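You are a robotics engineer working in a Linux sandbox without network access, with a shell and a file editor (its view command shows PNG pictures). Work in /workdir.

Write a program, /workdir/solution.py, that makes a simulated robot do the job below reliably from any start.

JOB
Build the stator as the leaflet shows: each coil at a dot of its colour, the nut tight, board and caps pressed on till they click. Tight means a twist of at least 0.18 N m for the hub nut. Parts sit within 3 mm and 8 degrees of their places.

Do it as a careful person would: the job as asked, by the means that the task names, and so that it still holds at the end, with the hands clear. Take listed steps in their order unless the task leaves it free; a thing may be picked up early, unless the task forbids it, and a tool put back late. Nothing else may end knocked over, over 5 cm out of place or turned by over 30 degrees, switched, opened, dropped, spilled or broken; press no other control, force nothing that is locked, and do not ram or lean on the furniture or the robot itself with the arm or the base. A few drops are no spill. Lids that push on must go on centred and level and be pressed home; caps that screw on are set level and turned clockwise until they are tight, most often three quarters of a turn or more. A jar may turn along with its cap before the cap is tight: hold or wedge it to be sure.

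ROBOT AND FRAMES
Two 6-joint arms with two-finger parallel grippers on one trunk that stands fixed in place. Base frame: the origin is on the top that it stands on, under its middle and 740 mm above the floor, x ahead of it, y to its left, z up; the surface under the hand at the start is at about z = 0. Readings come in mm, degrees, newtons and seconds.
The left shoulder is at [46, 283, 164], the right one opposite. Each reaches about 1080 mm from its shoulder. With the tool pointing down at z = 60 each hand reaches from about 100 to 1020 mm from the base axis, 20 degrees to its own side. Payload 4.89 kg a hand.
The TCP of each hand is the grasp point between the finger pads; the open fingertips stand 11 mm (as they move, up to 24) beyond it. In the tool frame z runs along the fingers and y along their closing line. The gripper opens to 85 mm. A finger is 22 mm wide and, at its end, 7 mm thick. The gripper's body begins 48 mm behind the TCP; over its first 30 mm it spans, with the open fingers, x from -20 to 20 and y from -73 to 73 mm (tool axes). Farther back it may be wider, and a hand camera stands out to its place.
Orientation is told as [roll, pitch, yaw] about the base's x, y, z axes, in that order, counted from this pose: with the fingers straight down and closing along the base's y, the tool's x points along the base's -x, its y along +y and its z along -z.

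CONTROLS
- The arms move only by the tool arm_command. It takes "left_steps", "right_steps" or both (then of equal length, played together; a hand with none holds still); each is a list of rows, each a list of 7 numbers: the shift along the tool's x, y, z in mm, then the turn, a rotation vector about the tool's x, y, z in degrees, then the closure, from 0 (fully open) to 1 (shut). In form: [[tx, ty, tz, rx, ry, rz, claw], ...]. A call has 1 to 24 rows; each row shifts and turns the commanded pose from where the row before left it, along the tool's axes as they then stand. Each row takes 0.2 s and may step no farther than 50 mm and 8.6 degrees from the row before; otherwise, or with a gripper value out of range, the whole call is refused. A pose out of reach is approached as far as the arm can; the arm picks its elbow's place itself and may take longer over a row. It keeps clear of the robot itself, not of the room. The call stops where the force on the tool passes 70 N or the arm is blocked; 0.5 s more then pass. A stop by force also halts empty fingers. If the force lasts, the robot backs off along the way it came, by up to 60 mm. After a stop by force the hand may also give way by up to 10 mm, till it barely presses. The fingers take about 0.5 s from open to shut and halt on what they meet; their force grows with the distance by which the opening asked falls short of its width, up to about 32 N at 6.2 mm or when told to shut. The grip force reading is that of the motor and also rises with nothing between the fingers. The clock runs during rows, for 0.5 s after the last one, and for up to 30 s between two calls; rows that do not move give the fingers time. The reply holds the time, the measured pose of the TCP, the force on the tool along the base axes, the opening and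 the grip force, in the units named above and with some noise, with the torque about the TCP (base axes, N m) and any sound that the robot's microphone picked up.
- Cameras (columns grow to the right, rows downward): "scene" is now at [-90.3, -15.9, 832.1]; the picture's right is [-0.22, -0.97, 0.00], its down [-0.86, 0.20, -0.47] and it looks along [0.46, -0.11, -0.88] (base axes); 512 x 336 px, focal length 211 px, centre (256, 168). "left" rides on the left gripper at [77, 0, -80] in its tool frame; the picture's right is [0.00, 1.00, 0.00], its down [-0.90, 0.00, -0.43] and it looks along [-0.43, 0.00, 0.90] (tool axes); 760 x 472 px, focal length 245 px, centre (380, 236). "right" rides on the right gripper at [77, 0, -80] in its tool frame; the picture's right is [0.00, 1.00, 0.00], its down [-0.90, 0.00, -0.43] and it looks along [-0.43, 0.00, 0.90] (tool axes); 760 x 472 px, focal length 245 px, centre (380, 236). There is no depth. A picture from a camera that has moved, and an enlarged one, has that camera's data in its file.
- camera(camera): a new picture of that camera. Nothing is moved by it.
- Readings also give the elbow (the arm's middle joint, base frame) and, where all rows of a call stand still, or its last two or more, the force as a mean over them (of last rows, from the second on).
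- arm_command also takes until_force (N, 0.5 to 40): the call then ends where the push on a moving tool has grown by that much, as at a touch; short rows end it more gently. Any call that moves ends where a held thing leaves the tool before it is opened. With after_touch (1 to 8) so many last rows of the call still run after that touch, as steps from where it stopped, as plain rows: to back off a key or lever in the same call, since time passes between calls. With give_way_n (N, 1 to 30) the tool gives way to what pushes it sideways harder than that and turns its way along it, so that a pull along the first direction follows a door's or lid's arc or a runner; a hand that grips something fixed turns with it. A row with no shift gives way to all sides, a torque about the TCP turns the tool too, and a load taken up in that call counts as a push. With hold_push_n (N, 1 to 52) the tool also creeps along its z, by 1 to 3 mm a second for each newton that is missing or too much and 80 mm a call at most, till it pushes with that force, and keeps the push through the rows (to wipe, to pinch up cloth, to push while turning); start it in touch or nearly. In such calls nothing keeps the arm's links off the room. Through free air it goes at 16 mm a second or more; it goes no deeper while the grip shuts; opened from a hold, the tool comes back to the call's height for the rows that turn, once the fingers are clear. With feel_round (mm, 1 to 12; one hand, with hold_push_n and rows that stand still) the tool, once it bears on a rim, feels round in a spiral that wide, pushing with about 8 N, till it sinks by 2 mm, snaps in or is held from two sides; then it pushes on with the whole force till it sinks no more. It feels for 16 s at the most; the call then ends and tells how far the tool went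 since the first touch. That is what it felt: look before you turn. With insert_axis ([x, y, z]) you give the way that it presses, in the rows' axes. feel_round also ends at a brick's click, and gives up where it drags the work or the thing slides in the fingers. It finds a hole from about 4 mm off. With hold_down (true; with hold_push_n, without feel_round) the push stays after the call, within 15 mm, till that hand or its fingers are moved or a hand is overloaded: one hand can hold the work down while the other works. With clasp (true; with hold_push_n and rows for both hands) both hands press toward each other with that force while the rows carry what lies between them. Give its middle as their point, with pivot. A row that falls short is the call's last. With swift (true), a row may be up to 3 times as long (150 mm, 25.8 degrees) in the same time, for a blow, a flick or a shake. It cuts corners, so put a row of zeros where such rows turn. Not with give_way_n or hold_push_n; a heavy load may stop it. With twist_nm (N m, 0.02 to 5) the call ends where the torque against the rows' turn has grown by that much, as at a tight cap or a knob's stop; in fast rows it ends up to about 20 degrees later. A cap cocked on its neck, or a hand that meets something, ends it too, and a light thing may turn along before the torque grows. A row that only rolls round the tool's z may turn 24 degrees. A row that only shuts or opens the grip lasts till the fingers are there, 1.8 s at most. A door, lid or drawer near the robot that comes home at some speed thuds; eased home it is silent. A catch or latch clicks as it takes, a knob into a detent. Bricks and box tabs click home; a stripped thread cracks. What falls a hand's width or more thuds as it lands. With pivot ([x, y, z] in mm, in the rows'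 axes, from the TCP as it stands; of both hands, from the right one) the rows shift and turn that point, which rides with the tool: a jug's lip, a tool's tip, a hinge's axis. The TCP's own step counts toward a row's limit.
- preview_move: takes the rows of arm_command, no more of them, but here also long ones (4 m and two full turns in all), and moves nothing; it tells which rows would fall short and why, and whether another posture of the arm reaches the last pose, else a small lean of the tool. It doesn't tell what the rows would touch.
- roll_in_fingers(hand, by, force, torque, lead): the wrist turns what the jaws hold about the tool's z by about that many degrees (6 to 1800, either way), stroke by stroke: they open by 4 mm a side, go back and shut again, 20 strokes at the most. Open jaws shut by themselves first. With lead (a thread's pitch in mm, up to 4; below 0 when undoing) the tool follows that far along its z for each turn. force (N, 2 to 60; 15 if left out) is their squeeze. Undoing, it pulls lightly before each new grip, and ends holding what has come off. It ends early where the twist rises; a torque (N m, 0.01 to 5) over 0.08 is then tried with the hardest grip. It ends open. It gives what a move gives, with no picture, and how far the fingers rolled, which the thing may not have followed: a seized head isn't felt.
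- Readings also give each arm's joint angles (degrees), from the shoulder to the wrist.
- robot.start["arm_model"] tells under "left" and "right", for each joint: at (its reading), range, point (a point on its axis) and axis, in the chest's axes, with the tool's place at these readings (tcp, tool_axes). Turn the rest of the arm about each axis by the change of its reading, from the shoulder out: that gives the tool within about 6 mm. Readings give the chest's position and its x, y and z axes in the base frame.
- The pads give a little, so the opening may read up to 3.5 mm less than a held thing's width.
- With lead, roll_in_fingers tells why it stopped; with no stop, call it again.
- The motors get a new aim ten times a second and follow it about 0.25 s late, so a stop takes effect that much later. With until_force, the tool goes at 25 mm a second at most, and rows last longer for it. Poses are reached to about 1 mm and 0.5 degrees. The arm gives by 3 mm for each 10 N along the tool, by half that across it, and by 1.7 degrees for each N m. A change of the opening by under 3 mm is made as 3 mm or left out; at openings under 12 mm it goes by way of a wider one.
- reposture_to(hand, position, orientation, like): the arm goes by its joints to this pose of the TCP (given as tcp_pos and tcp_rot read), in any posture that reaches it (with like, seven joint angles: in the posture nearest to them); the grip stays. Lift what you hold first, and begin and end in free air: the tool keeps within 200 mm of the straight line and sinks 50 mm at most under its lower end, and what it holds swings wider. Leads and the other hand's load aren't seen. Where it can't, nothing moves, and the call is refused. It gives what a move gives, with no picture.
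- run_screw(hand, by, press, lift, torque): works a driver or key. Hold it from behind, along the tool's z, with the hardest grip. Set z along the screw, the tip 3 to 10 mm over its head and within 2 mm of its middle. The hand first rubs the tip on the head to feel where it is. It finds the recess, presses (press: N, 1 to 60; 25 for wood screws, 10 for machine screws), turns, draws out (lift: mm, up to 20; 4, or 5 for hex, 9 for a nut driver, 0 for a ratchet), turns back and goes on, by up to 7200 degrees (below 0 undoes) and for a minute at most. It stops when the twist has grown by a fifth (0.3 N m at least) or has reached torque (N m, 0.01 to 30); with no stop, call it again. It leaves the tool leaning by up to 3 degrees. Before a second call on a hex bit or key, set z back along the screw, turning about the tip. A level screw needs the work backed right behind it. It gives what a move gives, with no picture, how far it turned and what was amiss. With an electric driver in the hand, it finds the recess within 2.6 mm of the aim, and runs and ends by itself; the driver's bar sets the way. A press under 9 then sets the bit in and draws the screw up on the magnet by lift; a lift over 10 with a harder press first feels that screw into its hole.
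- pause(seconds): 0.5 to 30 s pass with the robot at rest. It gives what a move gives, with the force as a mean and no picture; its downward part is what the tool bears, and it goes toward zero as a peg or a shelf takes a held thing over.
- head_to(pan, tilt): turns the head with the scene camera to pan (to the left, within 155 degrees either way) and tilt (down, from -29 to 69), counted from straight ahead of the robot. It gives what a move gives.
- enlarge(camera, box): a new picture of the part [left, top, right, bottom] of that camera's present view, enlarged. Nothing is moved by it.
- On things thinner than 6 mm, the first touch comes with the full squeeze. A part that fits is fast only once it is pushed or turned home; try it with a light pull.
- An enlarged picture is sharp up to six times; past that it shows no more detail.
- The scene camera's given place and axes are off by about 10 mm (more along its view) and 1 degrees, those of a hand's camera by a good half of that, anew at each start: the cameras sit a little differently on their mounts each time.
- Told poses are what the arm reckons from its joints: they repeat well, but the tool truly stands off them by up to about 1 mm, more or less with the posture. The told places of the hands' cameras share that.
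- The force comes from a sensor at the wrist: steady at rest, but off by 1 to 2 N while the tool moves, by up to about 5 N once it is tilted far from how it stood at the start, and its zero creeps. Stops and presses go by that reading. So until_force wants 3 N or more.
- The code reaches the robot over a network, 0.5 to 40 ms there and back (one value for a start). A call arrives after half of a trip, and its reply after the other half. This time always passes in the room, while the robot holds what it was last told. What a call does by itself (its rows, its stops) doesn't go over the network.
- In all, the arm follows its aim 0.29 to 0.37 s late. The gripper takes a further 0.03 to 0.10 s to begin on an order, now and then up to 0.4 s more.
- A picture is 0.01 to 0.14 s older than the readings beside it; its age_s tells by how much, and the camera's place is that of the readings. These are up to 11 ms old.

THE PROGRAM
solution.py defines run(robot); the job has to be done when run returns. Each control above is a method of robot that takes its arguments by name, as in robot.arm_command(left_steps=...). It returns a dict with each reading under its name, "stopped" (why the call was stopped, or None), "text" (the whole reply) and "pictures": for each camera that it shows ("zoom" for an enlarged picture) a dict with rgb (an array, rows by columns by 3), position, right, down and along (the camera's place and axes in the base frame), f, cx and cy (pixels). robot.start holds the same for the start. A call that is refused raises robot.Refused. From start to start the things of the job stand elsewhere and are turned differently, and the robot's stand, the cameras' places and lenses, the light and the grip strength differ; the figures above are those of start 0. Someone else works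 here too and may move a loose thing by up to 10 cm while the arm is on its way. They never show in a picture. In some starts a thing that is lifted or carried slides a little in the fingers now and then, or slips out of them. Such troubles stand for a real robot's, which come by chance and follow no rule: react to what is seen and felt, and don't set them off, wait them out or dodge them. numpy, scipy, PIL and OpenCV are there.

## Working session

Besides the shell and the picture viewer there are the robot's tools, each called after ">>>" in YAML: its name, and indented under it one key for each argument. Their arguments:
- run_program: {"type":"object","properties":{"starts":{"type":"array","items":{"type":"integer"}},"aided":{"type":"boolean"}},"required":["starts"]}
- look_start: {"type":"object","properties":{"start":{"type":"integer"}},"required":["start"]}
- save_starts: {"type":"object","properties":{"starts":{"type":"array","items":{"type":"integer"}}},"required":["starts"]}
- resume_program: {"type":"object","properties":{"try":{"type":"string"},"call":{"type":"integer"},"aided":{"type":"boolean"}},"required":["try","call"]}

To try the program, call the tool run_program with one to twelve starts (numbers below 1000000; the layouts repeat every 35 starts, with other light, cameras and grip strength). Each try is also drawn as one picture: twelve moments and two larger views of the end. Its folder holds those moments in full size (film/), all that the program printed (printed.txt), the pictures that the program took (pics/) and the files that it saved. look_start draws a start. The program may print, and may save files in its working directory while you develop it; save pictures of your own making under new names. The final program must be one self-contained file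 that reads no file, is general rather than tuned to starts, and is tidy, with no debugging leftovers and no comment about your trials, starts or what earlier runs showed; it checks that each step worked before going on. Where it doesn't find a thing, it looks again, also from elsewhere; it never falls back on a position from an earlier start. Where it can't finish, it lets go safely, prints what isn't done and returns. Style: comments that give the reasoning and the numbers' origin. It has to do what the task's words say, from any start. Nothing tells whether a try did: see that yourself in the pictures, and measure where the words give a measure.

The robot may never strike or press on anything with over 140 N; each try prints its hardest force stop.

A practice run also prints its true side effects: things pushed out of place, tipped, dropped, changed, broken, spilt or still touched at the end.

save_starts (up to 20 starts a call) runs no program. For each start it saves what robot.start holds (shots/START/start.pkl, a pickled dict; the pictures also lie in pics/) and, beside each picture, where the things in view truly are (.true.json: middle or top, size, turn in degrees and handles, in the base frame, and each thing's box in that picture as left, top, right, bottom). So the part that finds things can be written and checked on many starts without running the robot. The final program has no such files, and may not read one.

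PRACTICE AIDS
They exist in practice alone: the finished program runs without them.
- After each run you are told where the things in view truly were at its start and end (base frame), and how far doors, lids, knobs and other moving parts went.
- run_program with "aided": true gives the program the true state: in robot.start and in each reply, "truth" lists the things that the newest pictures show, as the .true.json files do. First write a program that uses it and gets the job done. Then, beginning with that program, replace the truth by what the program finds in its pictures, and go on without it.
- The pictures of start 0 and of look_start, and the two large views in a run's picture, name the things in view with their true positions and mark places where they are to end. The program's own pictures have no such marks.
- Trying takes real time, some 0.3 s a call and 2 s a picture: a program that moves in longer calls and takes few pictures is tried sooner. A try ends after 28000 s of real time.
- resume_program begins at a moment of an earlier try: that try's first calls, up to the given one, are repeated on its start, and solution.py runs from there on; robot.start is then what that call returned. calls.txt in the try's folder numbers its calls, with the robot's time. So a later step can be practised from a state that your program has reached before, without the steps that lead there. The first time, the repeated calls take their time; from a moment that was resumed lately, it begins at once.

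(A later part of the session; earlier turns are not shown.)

```bash
cd /workdir && cat src/37_parts.py src/40_body.py
```

```text
# ---------------------------------------------------------------------------------------------
# Finding loose parts
# ---------------------------------------------------------------------------------------------

def likely_places(places, maps, kind):
    """Where a flattened picture has a lone patch of the kind's colours and size."""
    cell = places[1, 0, 0] - places[0, 0, 0]
    size = kind.shape.radius / cell
    window = (2 * int(size) + 1,) * 2
    enough = np.all([cv2.boxFilter(maps[colour], -1, window, normalize=False) * cell ** 2 > least
                     for colour, least in kind.marks.items()], axis=0)
    coloured = np.minimum(sum(maps[colour] for colour in kind.marks), 1)
    patch = (cv2.GaussianBlur(coloured, (0, 0), 0.5 * size)
             - 1.5 * cv2.GaussianBlur(coloured, (0, 0), 1.5 * size))
    return places[enough & (patch > 0.03) & (patch == cv2.dilate(patch, np.ones(window, np.uint8)))]


def recognise(view, kind, place, floor, ways, reach):
    """The best fit of a part that rests, in one of the given ways, on a floor of that height and
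    is seen within reach of a place. Gives a score from 0 to 1 and the pose."""
    guesses = []
    for poses in ways:
        height = apply(poses[0], kind.shape.corners)[:, 2].max()
        under = view.on_level(view.pixels(place), floor + height / 2) * [1, 1, 0] + floor * Z
        guesses += [shift(under) @ pose for pose in poses]
    found = match_colours(view, kind.shape, list(kind.marks), guesses, reach)
    fits, tried = [(0.0, found[0][1])], []
    for overlap, pose in found:
        if overlap < max(0.7 * found[0][0], 0.2) or len(tried) == 4:
            break
        if all(kind.gap(pose, other)[1] > 40 for other in tried):
            tried.append(pose)
            pose, share = fit_edges([view], kind.shape, pose, [2, 2, 0.3, 0.3, 0.3, 6])
            fits.append((overlap * share, pose))
    return max(fits, key=lambda fit: fit[0])


def spot_parts(view, kinds, floor_at, any_way):
    """(rank of size, score, part) for all in a picture that looks like one of the kinds. Larger
    kinds go first, as their details look like small parts. Unless any_way, only caps are
    expected to lie on their side."""
    sightings = []
    for rank, group in enumerate(BY_SIZE):
        places, maps, _ = view.flatten(shift(view.on_level(view.centre, 0)), 400, 2)
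        for kind in (kind for kind in group if kind in kinds):
            ways = kind.rests if any_way or kind in CAPS.values() else kind.rests[:1]
            for place in likely_places(places, maps, kind):
                floor = floor_at(view.on_level(view.pixels(place), kind.shape.radius / 2))
                score, pose = recognise(view, kind, place, floor, ways, 0.35 * kind.shape.radius + 3)
                score *= view.shows(apply(pose, kind.shape.points)).mean()
                if score > 0.15:
                    sightings.append((rank, score, Part(kind, pose)))
        view = view.without([part.thing for _, score, part in sightings if score > 0.25])
    return sightings


def best_sightings(sightings, wanted):
    """The likeliest parts, at most as many of each kind as wanted lists, no two in one place."""
    parts, wanted = [], list(wanted)
    for _, _, part in sorted(sightings, key=lambda sighting: (sighting[0], -sighting[1])):
        if part.kind in wanted and all(apart(part.pose, other.pose)[0]
                                       > 0.6 * (part.kind.shape.radius + other.kind.shape.radius)
                                       for other in parts):
            parts.append(part)
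            wanted.remove(part.kind)
    return parts


def see_hold(view, hold, tool):
    """How a part now sits in the fingers, and the share of its edges that confirm this. The pads
    fix it sideways; but it may have slid toward the fingertips and swung about the closing line."""
    pivot = shift(apply(hold.pose, hold.grip.frame[:3, 3]))
    fits = []
    for slide, swing in itertools.product((0, -3, 3, 6, 9), (0, -8, 8, -16, 16, -26, 26)):
        guess = tool @ shift(Z * slide) @ pivot @ turn(Y * swing) @ inverse(pivot) @ hold.pose
        pose, share = fit_edges([view], hold.kind.shape, guess, [0.4, 0.3, 2, 0.4, 4, 1], axes=tool)
        fits.append((share - abs(slide) / 150 - abs(swing) / 400, share, inverse(tool) @ pose))
    return max(fits, key=lambda fit: fit[0])[:0:-1]


# ---------------------------------------------------------------------------------------------
# The robot's body
# ---------------------------------------------------------------------------------------------

SIDES = {"left": 1, "right": -1}
FULL_OPENING = 85
UPPER_ARM, FOREARM, WRIST_OFFSET, WRIST, HAND = 425, 392, 134, 100, 242     # from arm_model
# arm_model's ranges less a few degrees, and less the stretched elbow and the straight wrist,
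# where the joints could not follow the rows.
JOINT_RANGES = np.array([(-167, 167), (-92, 109), (15, 161), (-63, 270), (25, 155), (-171, 171)])

# The robot as capsules, sized to where preview_move says that it would meet itself; they agree
# with it to about 8 mm. An arm's are base, shoulder, upper arm, elbow, forearm, three wrist links,
# camera, the box opposite to it, and pad and knuckle of each finger.
LINK_RADII = np.array([70, 63, 59, 61, 43, 54, 45, 41, 18, 29, 13, 21, 13, 21])
OWN_PAIRS = np.array([(outer, inner) for outer in range(5, 14) for inner in range(3)]
                     + [(outer, 4) for outer in range(8, 14)]).T
OWN_MARGIN, OTHER_MARGIN = 24, 11       # what the robot keeps free within an arm and between the two
MAST = np.array([[(-4, 0, 105), (-186, 0, 800)], [(0, 0, 0), (0, 0, 29)]])     # pole and base
MAST_RADII = np.array([23, 55])
FEET, FOOT_RADIUS = np.array([[(60, y, 52), (60, y, 54)] for y in (420, -420)]), 98


def hand_links(opening):
    """The ends of the hand's capsules in the tool's frame."""
    tip, face = fingertip(opening), opening / 2
    finger = np.array([[(0, face + 5, tip - 16), (0, face + 9, tip - 42)],
                       [(0, face + 14, tip - 58), (0, 45 + 0.1 * opening, -71)]])
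    return np.vstack([[[(0, 0, -262), (0, 0, -110)], [(50, 0, -115), (80, 0, -104)],
                       [(-29, 0, -99), (-29, 0, -110)]], finger, finger * [1, -1, 1]])


def shoulder(side):
    return np.array([60, 420 * side, 164.0])


def arm_plane(side, bearing):
    """The level directions along and across the plane that an arm bends in."""
    ahead = np.column_stack([np.cos(bearing), np.sin(bearing), np.zeros_like(bearing)])
    return ahead, side * np.cross(ahead, Z)


def forward(side, joints, opening=FULL_OPENING):
    """For rows of six joint angles: the tool's poses and the two ends of each link."""
    q = np.radians(np.atleast_2d(joints)).T[:, :, None]
    ahead, across = arm_plane(side, -side * q[0, :, 0])

    def leaning(angle):
        return ahead * np.sin(angle) + Z * np.cos(angle)

    root = shoulder(side) + 0 * ahead
    elbow = root + UPPER_ARM * leaning(q[1])
    first = elbow + FOREARM * leaning(q[1] + q[2])
    second = first + WRIST_OFFSET * across
    swivel = leaning(q[1] + q[2] - q[3] + np.pi / 2)
    z = across * np.cos(q[4]) + leaning(q[1] + q[2] - q[3] + np.pi) * np.sin(q[4])
    x = -swivel * np.cos(q[5]) + side * np.cross(z, swivel) * np.sin(q[5])
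    poses = np.tile(np.eye(4), (len(x), 1, 1))
    poses[:, :3] = np.stack([x, np.cross(z, x), z, second + WRIST * swivel + HAND * z], 2)
    arm = [(root * [1, 1, 0] + 8 * across, root + 8 * across + 7 * Z),
           (root + 38 * across, root + 149 * across),
           (root + 138 * across, elbow + 138 * across), (elbow + 7 * across, elbow + 159 * across),
           (elbow + 7 * across, first + 7 * across), (first - 13 * across, first + 127 * across),
           (second - 10 * swivel, second + 110 * swivel)]
    hand = carry(poses, hand_links(opening).reshape(-1, 3)).reshape(len(x), 7, 2, 3)
    return poses, np.concatenate([np.transpose(arm, (2, 0, 1, 3)), hand], 1)


def backward(side, poses):
    """The joint angles for tool poses, in the posture that the arms start in (elbow up, wrist
    unflipped); NaN where there are none."""
    poses = np.reshape(poses, (-1, 4, 4))
    x, z = poses[:, :3, 0], poses[:, :3, 2]
    wrist = poses[:, :3, 3] - HAND * z - shoulder(side)
    with np.errstate(invalid="ignore"):
        bearing = (np.arctan2(wrist[:, 1], wrist[:, 0])
                   + side * np.arcsin(WRIST_OFFSET / np.hypot(wrist[:, 0], wrist[:, 1])))
        ahead, across = arm_plane(side, bearing)
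        lean = np.arctan2((z * ahead).sum(1), z[:, 2]) - np.pi / 2
        swivel = ahead * np.sin(lean)[:, None] + Z * np.cos(lean)[:, None]
        out, up = ((wrist - WRIST * swivel) * ahead).sum(1), (wrist - WRIST * swivel)[:, 2]
        bend = np.arccos((out ** 2 + up ** 2 - UPPER_ARM ** 2 - FOREARM ** 2)
                         / (2 * UPPER_ARM * FOREARM))
        lift = np.arctan2(out, up) - np.arctan2(FOREARM * np.sin(bend),
                                                UPPER_ARM + FOREARM * np.cos(bend))
        joints = np.column_stack([
            -side * bearing, lift, bend, lift + bend + np.pi / 2 - lean,
            np.arccos((z * across).sum(1)),
            np.arctan2(side * (x * np.cross(z, swivel)).sum(1), -(x * swivel).sum(1))])
        lowest = JOINT_RANGES.mean(1) - 180
        return (np.degrees(joints) - lowest) % 360 + lowest


def carry(poses, points):
    """The same points under each of many poses."""
    return points @ poses[:, :3, :3].transpose(0, 2, 1) + poses[:, None, :3, 3]


def segment_gaps(first, second):
    """The distances between line segments, each given by its two ends."""
    def dot(a, b):
        return np.einsum("...i,...i->...", a, b)

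    u, v = first[..., 1, :] - first[..., 0, :], second[..., 1, :] - second[..., 0, :]
    w = first[..., 0, :] - second[..., 0, :]
    uu, uv, vv, uw, vw = dot(u, u), dot(u, v), dot(v, v), dot(u, w), dot(v, w)
    s = np.clip((uv * vw - vv * uw) / (uu * vv - uv * uv + 1e-6), 0, 1)
    t = np.clip((uv * s + vw) / vv, 0, 1)
    s = np.clip((uv * t - uw) / uu, 0, 1)
    return np.linalg.norm(w + s[..., None] * u - t[..., None] * v, axis=-1)


def body_clearance(side, joints, links, other_links):
    """For each posture, the room left between the arm and the rest of the robot; below 0 the
    robot would not go there."""
    outer, inner = OWN_PAIRS
    own = (segment_gaps(links[:, outer], links[:, inner])
           - LINK_RADII[outer] - LINK_RADII[inner] - OWN_MARGIN)
    fixed = np.concatenate([MAST, other_links])
    radii = np.r_[MAST_RADII, LINK_RADII + OTHER_MARGIN]
    rest = segment_gaps(links[:, 1:, None], fixed) - LINK_RADII[1:, None] - radii
    feet = segment_gaps(links[:, 4:, None], FEET) - LINK_RADII[4:, None] - FOOT_RADIUS
    # Over its own shoulder, the smallest step of the wrist would swing the arm round.
    ahead = arm_plane(side, np.radians(-side * joints[:, 0]))[0]
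    out = ((links[:, 7, 0] - shoulder(side)) * ahead).sum(1)
    allowed = ((joints >= JOINT_RANGES[:, 0]) & (joints <= JOINT_RANGES[:, 1])).all(1) & (out > 80)
    return np.where(allowed, np.min([own.min(1), rest.min((1, 2)), feet.min((1, 2))], axis=0), -np.inf)


@functools.lru_cache
def hand_points(opening):
    """Points on the edges of fingers, linkage, wrist, camera and the box opposite to it."""
    blocks = [box(*ranges) * [1, side, 1] for ranges in finger_boxes(opening) for side in (1, -1)]
    fingers = Shape([("hand", block) for block in blocks]).points[::3]
    # The linkage reaches out to 73 mm when the hand is open; its lower end goes with the fingers.
    outline = [(opening / 2 + 31, fingertip(opening) - 48), (68 + opening / 17, -70), (68, -90)]
    linkage = np.array([(x, side * y, z) for x in (-20, 20) for side in (1, -1) for y, z in outline])
    body = Shape([("hand", linkage), ("hand", lathe([(38, -130), (38, -76)], sides=8)),
                  ("hand", box((58, 104), (-24, 24), (-122, -74))),
                  ("hand", box((-58, -30), (-22, 22), (-124, -80)))]).points[::6]
    return np.vstack([fingers, body])
```

```bash
cd /workdir && cat src/50_room.py src/60_arm.py
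```

```text
# ---------------------------------------------------------------------------------------------
# The room, as a map of heights, and ways through it
# ---------------------------------------------------------------------------------------------

MAP_CELL, MAP_CORNER, MAP_SIZE = 1.5, np.array([-800, -1200]), (1320, 1600)
UNKNOWN = 300           # taken as the height of all unseen; the leaflet, at 265, is the tallest
LOOSE = 55              # the top of a coil in its tray; loose things may turn up anywhere
HEADROOM = 15           # kept under hand and load while travelling


def map_cells(points, cell=MAP_CELL):
    return (np.asarray(points)[..., :2] - MAP_CORNER) / cell


def map_values(image, points):
    """The values of a map, of any cell size, under the points."""
    cells = map_cells(points, MAP_CELL * MAP_SIZE[0] / len(image)).astype(int)
    return image[np.clip(cells[..., 0], 0, image.shape[0] - 1),
                 np.clip(cells[..., 1], 0, image.shape[1] - 1)]


def paint(heights, corners):
    """Raises the map under a convex piece to that piece's top."""
    cells = np.clip(map_cells(corners).astype(np.int32), 0, np.subtract(MAP_SIZE, 1))
    low, high = cells.min(0), cells.max(0) + 1
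    patch = heights[low[0]:high[0], low[1]:high[1]]
    outline = cv2.convexHull((cells - low)[:, ::-1].astype(np.int32))
    np.maximum(patch, cv2.fillConvexPoly(np.zeros_like(patch), outline, round(corners[:, 2].max())),
               out=patch)


def disc(radius):
    return cv2.getStructuringElement(cv2.MORPH_ELLIPSE, (2 * radius + 1, 2 * radius + 1))


class Terrain:
    """The ground with things on it. The maps differ in how far the things are widened: by 1.5 mm
    for the fingers at work, 6 for comfort, 18 for travelling and 66 for finding open spots. In the
    domed one they are padded all round by the radius of the arm's links."""

    def __init__(self, ground, things):
        heights = ground.copy()
        for shape, pose in things:
            for corners in shape.pieces:
                paint(heights, apply(pose, corners))
        self.tight = cv2.dilate(heights, disc(1))
        coarse = cv2.dilate(heights, np.ones((4, 4), np.uint8), anchor=(0, 0))[::4, ::4].copy()
        widened = {size: cv2.dilate(coarse, disc(size)) for size in (1, 3, 6, 8, 10, 11)}   # 6 mm cells
        self.roomy, self.wide, self.widest = widened[1], widened[3], widened[11]
        self.domed = np.max([image + int(np.sqrt(11 ** 2 - size ** 2) * 6) for size, image in widened.items()],
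                            axis=0)
        self.travelled = np.maximum(self.wide, LOOSE)

    @staticmethod
    def headroom(heights, points):
        """The least height of each set of points above a map."""
        return (points[..., 2] - map_values(heights, points)).min(-1)

    def tightness(self, poses, opening):
        """A cost for the hand's nearness to things at each pose; infinite where it would touch."""
        points = carry(poses, hand_points(round(opening)))
        return sum(np.where(self.headroom(heights, points) < 1, cost, 0)
                   for heights, cost in ((self.tight, np.inf), (self.roomy, 3), (self.wide, 1)))

    def link_headroom(self, links):
        ends = links[:, 2:7, :, None]
        spines = ends[:, :, 0] + np.linspace(0, 1, 7)[:, None] * (ends[:, :, 1] - ends[:, :, 0])
        return self.headroom(self.domed, spines).min(1)


class Space:
    """Where one arm can be, with what it holds, while the other stands still."""

    def __init__(self, side, terrain, other_links, opening, hold=None):
        self.side, self.terrain, self.other_links = side, terrain, other_links
        self.opening, self.hold = opening, hold
        self.outline = hand_points(round(opening))[::3]
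        if hold:
            self.outline = np.vstack([self.outline, apply(hold.pose, hold.kind.shape.points[::8])])

    def clearance(self, joints):
        """The room between the arm and the robot's body or, for its links, the terrain."""
        reached = np.isfinite(joints).all(1)
        links = forward(self.side, joints[reached], self.opening)[1]
        room = np.full(len(joints), -np.inf)
        room[reached] = np.minimum(body_clearance(self.side, joints[reached], links, self.other_links),
                                   self.terrain.link_headroom(links))
        return room

    def headroom(self, poses):
        return self.terrain.headroom(self.terrain.travelled, carry(poses, self.outline))

    def lifts(self, poses):
        """How far each pose must go straight up before the hand may travel sideways."""
        return np.maximum(HEADROOM + 2 - self.headroom(poses), 0)

    def column_clearance(self, poses):
        """The least clearance at each pose and on the way up from it."""
        lifts, room = self.lifts(poses), np.full(len(poses), np.inf)
        for share in (0, 0.5, 1):
            raised = poses.copy()
            raised[:, 2, 3] += share * lifts
            room = np.minimum(room, self.clearance(backward(self.side, raised)))
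        return room

    def route(self, start, end, margin):
        """Joint angles for the corners of a free way between two poses, or None. It is the
        shortest way through a set of stops whose legs all prove free; the set grows at need."""
        weights = np.array([1, 1, 1, 0.5, 0.5, 0.25])    # the wrist joints move least of the arm
        stops = backward(self.side, [shift(Z * lift) @ pose for lift in (0, 25, 70, 150, 280)
                                     for pose in (start, end)])
        at_ends, places = self.clearance(stops[:2]), np.array([start[:3, 3], end[:3, 3]])
        if not np.isfinite(at_ends).all():
            return None

        def free(joints):
            poses = forward(self.side, joints)[0]
            # Close to a tight end the way may be as tight as that end.
            away = np.linalg.norm(poses[:, None, :3, 3] - places, axis=2)
            needed = np.minimum(margin, (at_ends - 2 + np.maximum(away - 30, 0) / 8).min(1))
            allowed = (self.clearance(joints) >= needed) & (self.headroom(poses) >= HEADROOM)
            if self.hold:               # a part that slips out should land where it can be fetched
                allowed &= map_values(self.terrain.wide, poses[:, :3, 3]) < UNKNOWN
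            return allowed

        usable = np.isfinite(stops).all(1)
        usable[2:][usable[2:]] = free(stops[2:][usable[2:]])
        stops, verdicts, dice = stops[usable], {}, np.random.default_rng(0)

        def leg_is_free(leg):
            if leg not in verdicts:
                a, b = stops[list(leg)]
                count = int(np.abs((b - a) * weights).sum() / 1.2) + 3
                verdicts[leg] = free(np.linspace(a, b, count)[1:-1]).all()
            return verdicts[leg]

        for spread in (10, 20, 30, 40, 50, 50):
            lengths = np.linalg.norm((stops[:, None] - stops) * weights, axis=2) + 3
            while True:
                for (a, b), is_free in verdicts.items():
                    if not is_free:
                        lengths[a, b] = lengths[b, a] = 0
                before = csgraph.dijkstra(lengths, indices=1, return_predecessors=True)[1]
                if before[0] < 0:
                    break
                way = [0]
                while way[-1] != 1:
                    way.append(before[way[-1]])
                if all(leg_is_free(tuple(sorted(leg))) for leg in zip(way, way[1:])):
                    return stops[way]
            mixes = stops[0] + dice.uniform(0, 1, (120, 6)) * (stops[1] - stops[0])
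            noise = dice.normal(0, spread, mixes.shape)
            noise[:, 3] = noise[:, 1] + noise[:, 2] + noise[:, 3] / 2       # keeps the tool down
            stops = np.vstack([stops, (mixes + noise)[free(mixes + noise)][:30]])
        return None


# ---------------------------------------------------------------------------------------------
# One arm with its gripper and camera
# ---------------------------------------------------------------------------------------------

CAMERA_PLACE = np.array([76.0, 0, -80])         # in the tool's frame
ROW_SHIFT, ROW_TURN = 40, 7.5                   # a little under the limits of a row
GIVE = 0.3                                      # mm that the arm yields to each newton along the tool


def straight(start, end, step=ROW_SHIFT):
    """Evenly spaced poses from start (left out) to end."""
    six = difference(start, end)
    count = int(np.ceil(max(np.linalg.norm(six[:3]) / step, np.linalg.norm(six[3:]) / ROW_TURN, 1)))
    return [start @ nudge(six * (k + 1) / count) for k in range(count)]


class Arm:
    """Rows add to the pose last commanded, not to the pose reached, so that pose is kept as aim.
    The arm may end up to 1 mm short of its aim, but only along the way that it last went."""

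    def __init__(self, robot, name):
        self.robot, self.name, self.side = robot, name, SIDES[name]
        self.read(robot.start)
        self.aim, self.opening_asked = self.pose, FULL_OPENING
        self.first_picture = robot.start["pictures"][name]
        self.gains = white_balance(self.first_picture["rgb"])
        self.mount = inverse(self.pose) @ told_camera(self.first_picture)
        self.camera_error = np.eye(4)           # the true camera in the frame of the told one
        self.hold, self.heard = None, ""

    def read(self, reply):
        angles = Rotation.from_euler("xyz", reply[f"{self.name}_tcp_rot"], degrees=True)
        self.pose = make_pose(angles.as_matrix(), reply[f"{self.name}_tcp_pos"]) @ DOWN
        self.opening = reply[f"{self.name}_gripper_width"]
        self.force = np.array(reply[f"{self.name}_contact_force"], float)
        self.joints = np.delete(reply[f"{self.name}_joint angles"], 2)      # a fixed place-holder

    @property
    def links(self):
        return forward(self.side, self.joints)[1][0]

    def call(self, control, **arguments):
        try:
            reply = getattr(self.robot, control)(**arguments)
        except self.robot.Refused as refusal:
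            raise Trouble(f"{control} was refused: {refusal}") from refusal
        self.read(reply)
        self.heard += str(reply.get("heard") or "")
        return reply

    def rows(self, poses):
        """The argument that takes this hand from its aim through the poses."""
        claw = float(np.clip(1 - self.opening_asked / FULL_OPENING, 0, 1))
        steps = zip([self.aim] + poses, poses)
        return {f"{self.name}_steps": [[*difference(a, b).tolist(), claw] for a, b in steps]}

    def would_reach(self, poses):
        """Whether the robot itself finds that the hand can go through these nearby poses."""
        return "fall short" not in self.robot.preview_move(**self.rows(poses))["text"]

    def follow(self, poses, **options):
        """Plays one row for each pose. Gives the last reply, which tells of a stop."""
        for first in range(0, len(poses), 24):
            chunk = poses[first:first + 24]
            reply = self.call("arm_command", **self.rows(chunk), **options)
            self.aim = chunk[-1]
            distance, angle = apart(self.pose, self.aim)
            # Half a degree of doubt about the aim grows to 8 mm over a long way.
            if reply["stopped"] or distance > 2.5 or angle > 1.5:
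                self.aim = self.pose
            if "hold_push_n" in options and not reply["stopped"]:
                self.aim = self.pose @ shift(Z * GIVE * max(-self.force @ self.pose[:3, 2], 0))
            if self.hold and self.opening < self.hold.grip.width - 4.5:
                name, self.hold = self.hold.kind.name, None
                raise Lost(f"the {name} has left the fingers", self.pose[:3, 3])
            if reply["stopped"]:
                break
            if (distance > 15 or angle > 4) and not options:
                raise Trouble(f"the {self.name} arm ended {distance:.0f} mm short of its aim")
        return reply

    def move(self, poses):
        """Goes through free air; two still rows let the arm settle for a picture."""
        reply = self.follow(poses + poses[-1:] * 2)
        if reply["stopped"]:
            raise Trouble(f"the {self.name} arm was stopped: {reply['stopped']}")

    def rise(self, height, step=12):
        """After a move straight up or down, the pose read is the aim, to 0.15 mm sideways."""
        self.move(straight(self.aim, shift(Z * height) @ self.aim, step))
        self.aim = self.pose

    def settle_on(self, goal):
        """Comes onto a nearby pose from just above, till it is met to 0.25 mm sideways."""
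        for _ in range(3):
            over = shift(Z * 4) @ goal
            self.move(straight(self.aim, over, 12) + [over, goal])
            self.aim = self.pose
            if np.linalg.norm((self.pose - goal)[:2, 3]) < 0.25 and apart(self.pose, goal)[1] < 0.3:
                return

    def lower(self, z, step, force=5):
        """Goes straight down to height z, or till it touches. Tells whether it touched."""
        goal = shift(Z * (z - self.aim[2, 3])) @ self.aim
        return bool(self.follow(straight(self.aim, goal, step), until_force=force)["stopped"])

    def push(self, force):
        """Pushes along the tool for a moment, and eases off again."""
        self.follow([self.aim] * 8, hold_push_n=force)
        self.follow(straight(self.aim, self.pose, 4))

    def set_opening(self, opening):
        self.opening_asked = opening
        return self.follow([self.aim] * 2)

    def travel(self, goal, space):
        """Goes straight up till it is clear of things, across by a free way, and straight down."""
        ends = np.array([self.aim, goal])
        start, end = (shift(Z * lift) @ pose for lift, pose in zip(space.lifts(ends), ends))
        for margin in (25, 10, 0):
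            corners = space.route(start, end, margin)
            if corners is not None:
                break
        else:
            raise Trouble(f"the {self.name} arm has no free way to {goal[:3, 3].round()}")
        # The arm follows 0.3 s late and would cut corners, so it stands still at each of them.
        poses = straight(self.aim, start, 15) + [start]
        for a, b in zip(corners, corners[1:]):
            fine = forward(self.side, np.linspace(a, b, 21))[0]
            pace = np.max([apart(*pair) for pair in zip(fine, fine[1:])], axis=0) * 20
            count = int(np.ceil(max(pace[0] / ROW_SHIFT, pace[1] / ROW_TURN, np.abs(b - a).max() / 8, 1)))
            leg = list(forward(self.side, np.linspace(a, b, count + 1)[1:])[0])
            poses += leg + leg[-1:] * 2
        self.move(poses + straight(end, goal, 20))

    def look(self, target=None, size=None):
        """A picture that spans size mm, top to bottom, around a target; else the whole view."""
        if target is None:
            picture = self.robot.camera(camera=self.name)["pictures"][self.name]
        else:
            wide = self.first_picture
            height, width = wide["rgb"].shape[:2]
            x, y, z = apply(inverse(self.pose @ self.mount @ self.camera_error), target)
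            share = np.clip(wide["f"] * size / z / height, 1 / 6, 1)    # sharp up to six times
            half = np.array([width, height]) * share / 2
            centre = np.clip(np.array([x, y]) * wide["f"] / z + [wide["cx"], wide["cy"]],
                             half, [width, height] - half)
            frame = np.r_[centre - half, centre + half].round().astype(int).tolist()
            picture = self.robot.enlarge(camera=self.name, box=frame)["pictures"]["zoom"]
        return View(picture, self.gains, self.camera_error, [(finger_shape(self.opening), self.pose)])
```

```bash
cd /workdir && cat src/70_workplace.py
```

```text
# ---------------------------------------------------------------------------------------------
# The workplace: what is known of it, and moving and looking in it
# ---------------------------------------------------------------------------------------------

# The idle arm points back and outward, hand 420 mm up: its shoulder then leaves the most room.
PARKED = np.array([-150.0, -10, 88, 78, 90, 0])
SIGHT = unit(np.array([-0.12, 0, 1]))   # in the tool's frame: a line of sight clear of the fingers


class Workplace:
    def __init__(self, robot):
        self.robot = robot
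        self.arms = [Arm(robot, name) for name in SIDES]
        self.ground = np.full(MAP_SIZE, UNKNOWN, np.int16)
        for side in SIDES.values():
            self.lower_ground(shoulder(side), 290)
        self.hub = self.leaflet = None
        self.fixtures = [(MAST_FOOT, np.eye(4))]
        self.trays, self.spots = [], []         # spots are places of bare bench
        self.loose, self.seated = [], {}        # the parts that lie about; the part in each seat
        self.setbacks = []                      # (arm, pose) where a hand had a trouble
        self.felt_home = set()                  # the seats whose part was felt or heard to go home

    def lower_ground(self, place, radius):
        """Notes that nothing there is taller than a coil in its tray."""
        cv2.circle(self.ground, map_cells(place)[::-1].astype(int), int(radius / MAP_CELL), LOOSE, -1)

    def things(self, without=None):
        """(shape, pose) of all that is known, but for the trays."""
        return self.fixtures + [part.thing for part in [*self.loose, *self.seated.values()]
                                if part is not without]

    def terrain(self, without=None):
        return Terrain(self.ground, self.things(without) + [(TRAY, tray) for tray in self.trays])

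    def floor_at(self, place):
        return TRAY_FLOOR * any((np.abs(apply(inverse(tray), place)) < TRAY.corners.max(0))[:2].all()
                                for tray in self.trays)

    def other(self, arm):
        return self.arms[arm is self.arms[0]]

    def space(self, arm, terrain, opening=FULL_OPENING, hold=None, other_links=None):
        """The room of an arm, by default with the other one parked."""
        if other_links is None:
            other_links = forward(-arm.side, PARKED)[1][0]
        return Space(arm.side, terrain, other_links, opening, hold)

    def is_parked(self, arm):
        return np.abs(arm.joints - PARKED).max() < 3

    def park(self, arm):
        if not self.is_parked(arm):
            arm.travel(forward(arm.side, PARKED)[0][0],
                       self.space(arm, self.terrain(), arm.opening, other_links=self.other(arm).links))

    def go(self, arm, goal):
        self.park(self.other(arm))
        opening = arm.opening if arm.hold else arm.opening_asked
        try:
            arm.travel(goal, self.space(arm, self.terrain(), opening, arm.hold))
        except Trouble as trouble:
            if not isinstance(trouble, Lost):
                self.setbacks.append((arm, goal))
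            raise

    def effort(self, arm, poses, space):
        """What it costs to take the tool to each pose: 1 for each 100 degrees of the joints and 1
        for each 8 mm that the clearance is under 25 mm; infinite where there is none. Each setback
        at about that pose costs 3, and counts as 4 mm less clearance."""
        setbacks = np.zeros(len(poses))
        for pose in (pose for other, pose in self.setbacks if other is arm):
            gaps = poses - pose
            setbacks += (np.hypot(*gaps[:, :2, 3].T) < 30) & (np.abs(gaps[:, :3, :3]).max((1, 2)) < 0.4)
        room = space.column_clearance(poses) - 4 * setbacks
        travel = np.abs(backward(arm.side, poses) - arm.joints) @ [1, 1, 1, 0.5, 0.5, 0.3]
        return np.where(room > 0, travel / 100 + np.maximum(25 - room, 0) / 8 + 3 * setbacks, np.inf)

    def viewpoints(self, target, distance, arms):
        """(arm, pose) for looks at a place from about that distance, the easiest first."""
        terrain, options = self.terrain(), []
        stances = list(itertools.product((0, -20, 20, -40), range(0, 360, 30)))
        axes = [turn(Z * yaw) @ turn(Y * lean) @ DOWN for lean, yaw in stances]
        poses = np.array([shift(target) @ each @ shift(-CAMERA_PLACE - SIGHT * distance) for each in axes])
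        for arm in arms:
            space = self.space(arm, terrain)
            poses = np.array([shift(Z * lift) @ pose for lift, pose in zip(space.lifts(poses), poses)])
            for (lean, _), pose, cost in zip(stances, poses, self.effort(arm, poses, space)):
                if np.isfinite(cost):
                    sight = np.array([apply(pose, CAMERA_PLACE), target])
                    own = forward(arm.side, backward(arm.side, pose))[1][0, :5]
                    gaps = segment_gaps(sight, np.concatenate([own, space.other_links, MAST]))
                    gap = (gaps - np.r_[LINK_RADII[:5], LINK_RADII, MAST_RADII]).min()
                    rise = abs(np.linalg.norm(sight[0] - sight[1]) / distance - 1)
                    options.append((cost + abs(lean) / 15 + 6 * rise + max(30 - gap, 0) / 6, arm, pose))
        return [option[1:] for option in sorted(options, key=lambda option: option[0])]

    def look(self, arm, target=None, size=None):
        """A hand's picture, less what shows the robot."""
        links = zip([*arm.links[:7], *self.other(arm).links, *MAST], [*LINK_RADII[:7], *LINK_RADII, *MAST_RADII])
        return arm.look(target, size).without(capsules=links)

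    def go_and_look(self, target, distance, size, arms=None, skip=0):
        """Takes a hand to a viewpoint, leaving out the first few, and gives its picture."""
        for arm, pose in self.viewpoints(target, distance, arms or self.arms)[skip:skip + 3]:
            try:
                self.go(arm, pose)
            except Trouble as trouble:
                print(trouble)
                continue
            return self.look(arm, target, size)
        raise Trouble(f"no hand can look at {np.round(target)}")

    def find_hub(self):
        """The head's picture tells where to look; a hand's camera must then see the twelve dots."""
        head = self.robot.start["pictures"]["scene"]
        view = View(head, white_balance(head["rgb"]))
        guess = guess_hub(view, view.on_level(view.centre, 50), 450)
        for skip, around in enumerate([None, (350, 0), (350, 300), (350, -300), (150, 0)]):
            if around is not None:
                target = np.array([*around, 0.0])
                guess = guess_hub(self.go_and_look(target, 500, 800), target, 300)
            view = self.go_and_look(guess[:3, 3] + 73 * Z, 350, 220, skip=skip)
            ring = find_dots(view, guess, 45, range(0, 180, 5))
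            if ring is not None:
                return shift([*ring[:2, 3], 0]) @ turn(Z * heading(ring[:3, 0]))
        raise Trouble("the hub was not found")

    def calibrate_camera(self, arm):
        """Turns the hand over the hub: low above its middle, and high to either side of it. Gives
        the close and the wide pictures."""
        space, close, wide, rings = self.space(arm, self.terrain()), [], [], []
        for share, offset in zip(np.linspace(0, 1, 5), [(0, 0, 0), (0, 110, -150), (0, 0, 0), (0, -110, -150), (0, 0, 0)]):
            poses = np.array([shift(self.hub[:3, 3] + Z * 155) @ spin @ DOWN @ shift(offset) for spin in spins(15)])
            poses = poses[(space.column_clearance(poses) > 10) & (space.lifts(poses) < 40)]
            if len(poses) == 0:
                continue
            poses = poses[np.argsort(backward(arm.side, poses)[:, 5])]
            pose = poses[round(share * (len(poses) - 1))]
            self.go(arm, shift(Z * space.lifts(pose[None])) @ pose)
            view = arm.look(self.hub[:3, 3] + 73 * Z, 120)
            ring = find_dots(view, self.hub, 20, (-3, 0, 3))
            if ring is not None:
                close.append(view)
                rings.append(ring)
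            wide.append(self.look(arm))
        if len(rings) < 4:
            raise Trouble(f"the {arm.name} camera does not show the hub's dots")
        arm.camera_error, self.hub, miss = calibrate(close, rings)
        log(arm.name, difference(np.eye(4), arm.camera_error), self.hub[:2, 3], heading(self.hub[:3, 0]), miss)
        if miss > 0.5:
            raise Trouble(f"the {arm.name} camera's pictures of the hub disagree by {miss:.1f} mm")
        for view in close + wide:
            view.camera = view.told @ arm.camera_error
        return close, wide

    def set_up(self):
        """Finds the fixed things and calibrates the cameras."""
        self.hub = self.find_hub()
        self.lower_ground(self.hub[:3, 3], 180)         # the leaflet is farther off than this
        self.fixtures.append((HUB, self.hub))
        close, wide = [], []
        for arm in sorted(self.arms, key=self.is_parked):
            more = self.calibrate_camera(arm)
            close, wide = close + more[0], wide + more[1]
        self.hub = face_key(close, self.hub)
        self.leaflet, score = find_leaflet([view.without(self.fixtures) for view in wide], self.hub)
        log("leaflet", self.leaflet[:2, 3], heading(self.leaflet[:3, 0]), score, "key", heading(self.hub[:3, 0]))
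        if score < 0.45:
            raise Trouble("the leaflet was not found")
        self.fixtures[1:] = [(HUB, self.hub), (LEAFLET, self.leaflet)]
        # The station's bench is 1400 mm long; what lies beyond it and behind the rail stays unknown.
        bench = map_cells(apply(self.leaflet, box((-800, RAIL), (-700, 700), (0, 0))))
        cv2.fillConvexPoly(self.ground, cv2.convexHull(bench[:, ::-1].astype(np.int32)), 0)

    def tiles(self, sweep):
        """Places whose pictures together cover the bench; each sweep has them elsewhere."""
        busy = min(self.arms, key=self.is_parked)
        columns = sorted(np.array([-480, -160, 160, 480]) + (0, 110, -110)[sweep % 3],
                         key=lambda y: np.linalg.norm(apply(self.leaflet, [0, y, 0]) - shoulder(busy.side)))
        return [apply(self.leaflet, [x - 60 * (sweep % 3), y, 0]) for number, y in enumerate(columns)
                for x in (-380, -140, 100)[::(-1) ** number] if x < 0 or abs(y) > LEAFLET_HALF]

    def sweep(self, places, skip):
        """Pictures of those places that a hand can look at, less what shows known things."""
        for place in places:
            try:
                yield self.go_and_look(place, 440, 400, skip=skip).without(self.things())
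            except Trouble as trouble:
                print(trouble)

    def missing(self):
        """The kind of each part that is still needed and whose place is not known."""
        kinds = [seat.kind for seat in SEATS if seat not in self.seated]
        for part in self.loose:
            kinds.remove(part.kind)
        return kinds

    def sightings(self, view, any_way):
        """The parts in a picture; those behind the rail belong to other stations."""
        kinds = {seat.kind for seat in SEATS if seat not in self.seated}
        return [sighting for sighting in spot_parts(view, kinds, self.floor_at, any_way)
                if map_values(self.ground, sighting[2].pose[:3, 3]) == 0]

    def survey(self):
        """Finds the trays, the bare bench and the parts anew."""
        self.loose, self.trays = [], []
        views = list(self.sweep(self.tiles(0), 0))
        places, chart = chart_bench(views, self.hub[:3, 3])
        self.trays = find_trays(places, chart)
        bare = (cv2.erode(cv2.blur(chart, (5, 5)), disc(12)) > 0.3) & (map_values(self.ground, places) == 0)
        self.spots = places[::10, ::10][bare[::10, ::10]] * [1, 1, 0]
        sightings = [sighting for view in views for sighting in self.sightings(view, False)]
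        self.loose = best_sightings(sightings, self.missing())
        log("trays", [(tray[:2, 3], heading(tray[:3, 0])) for tray in self.trays], len(self.spots))
        log("parts", [(s[2].kind.name, s[2].pose[:2, 3].round(), round(s[1], 2)) for s in sightings if s[2] in self.loose])

    def search(self, near):
        """Looks for the missing parts: first at a place, then all over the bench, from ever new sides."""
        wanted, known, sightings = self.missing(), self.loose, []
        for number in range(4):
            places = sorted(self.tiles(number), key=lambda place: np.linalg.norm(place - near))
            for view in self.sweep([near * [1, 1, 0], *places] if number else [near * [1, 1, 0]], 3 * number):
                sightings += self.sightings(view, True)
                found = best_sightings(sightings, wanted)
                log("search", [(s[2].kind.name, s[2].pose[:3, 3].round(), round(s[1], 2)) for s in sightings if s[2] in found])
                if sum(score > 0.25 for _, score, part in sightings if part in found) == len(wanted):
                    self.loose = known + found
                    return
        self.loose = known + best_sightings(sightings, wanted)

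    def forget(self, place, radius):
        self.loose = [part for part in self.loose if np.linalg.norm((part.pose[:3, 3] - place)[:2]) > radius]
```

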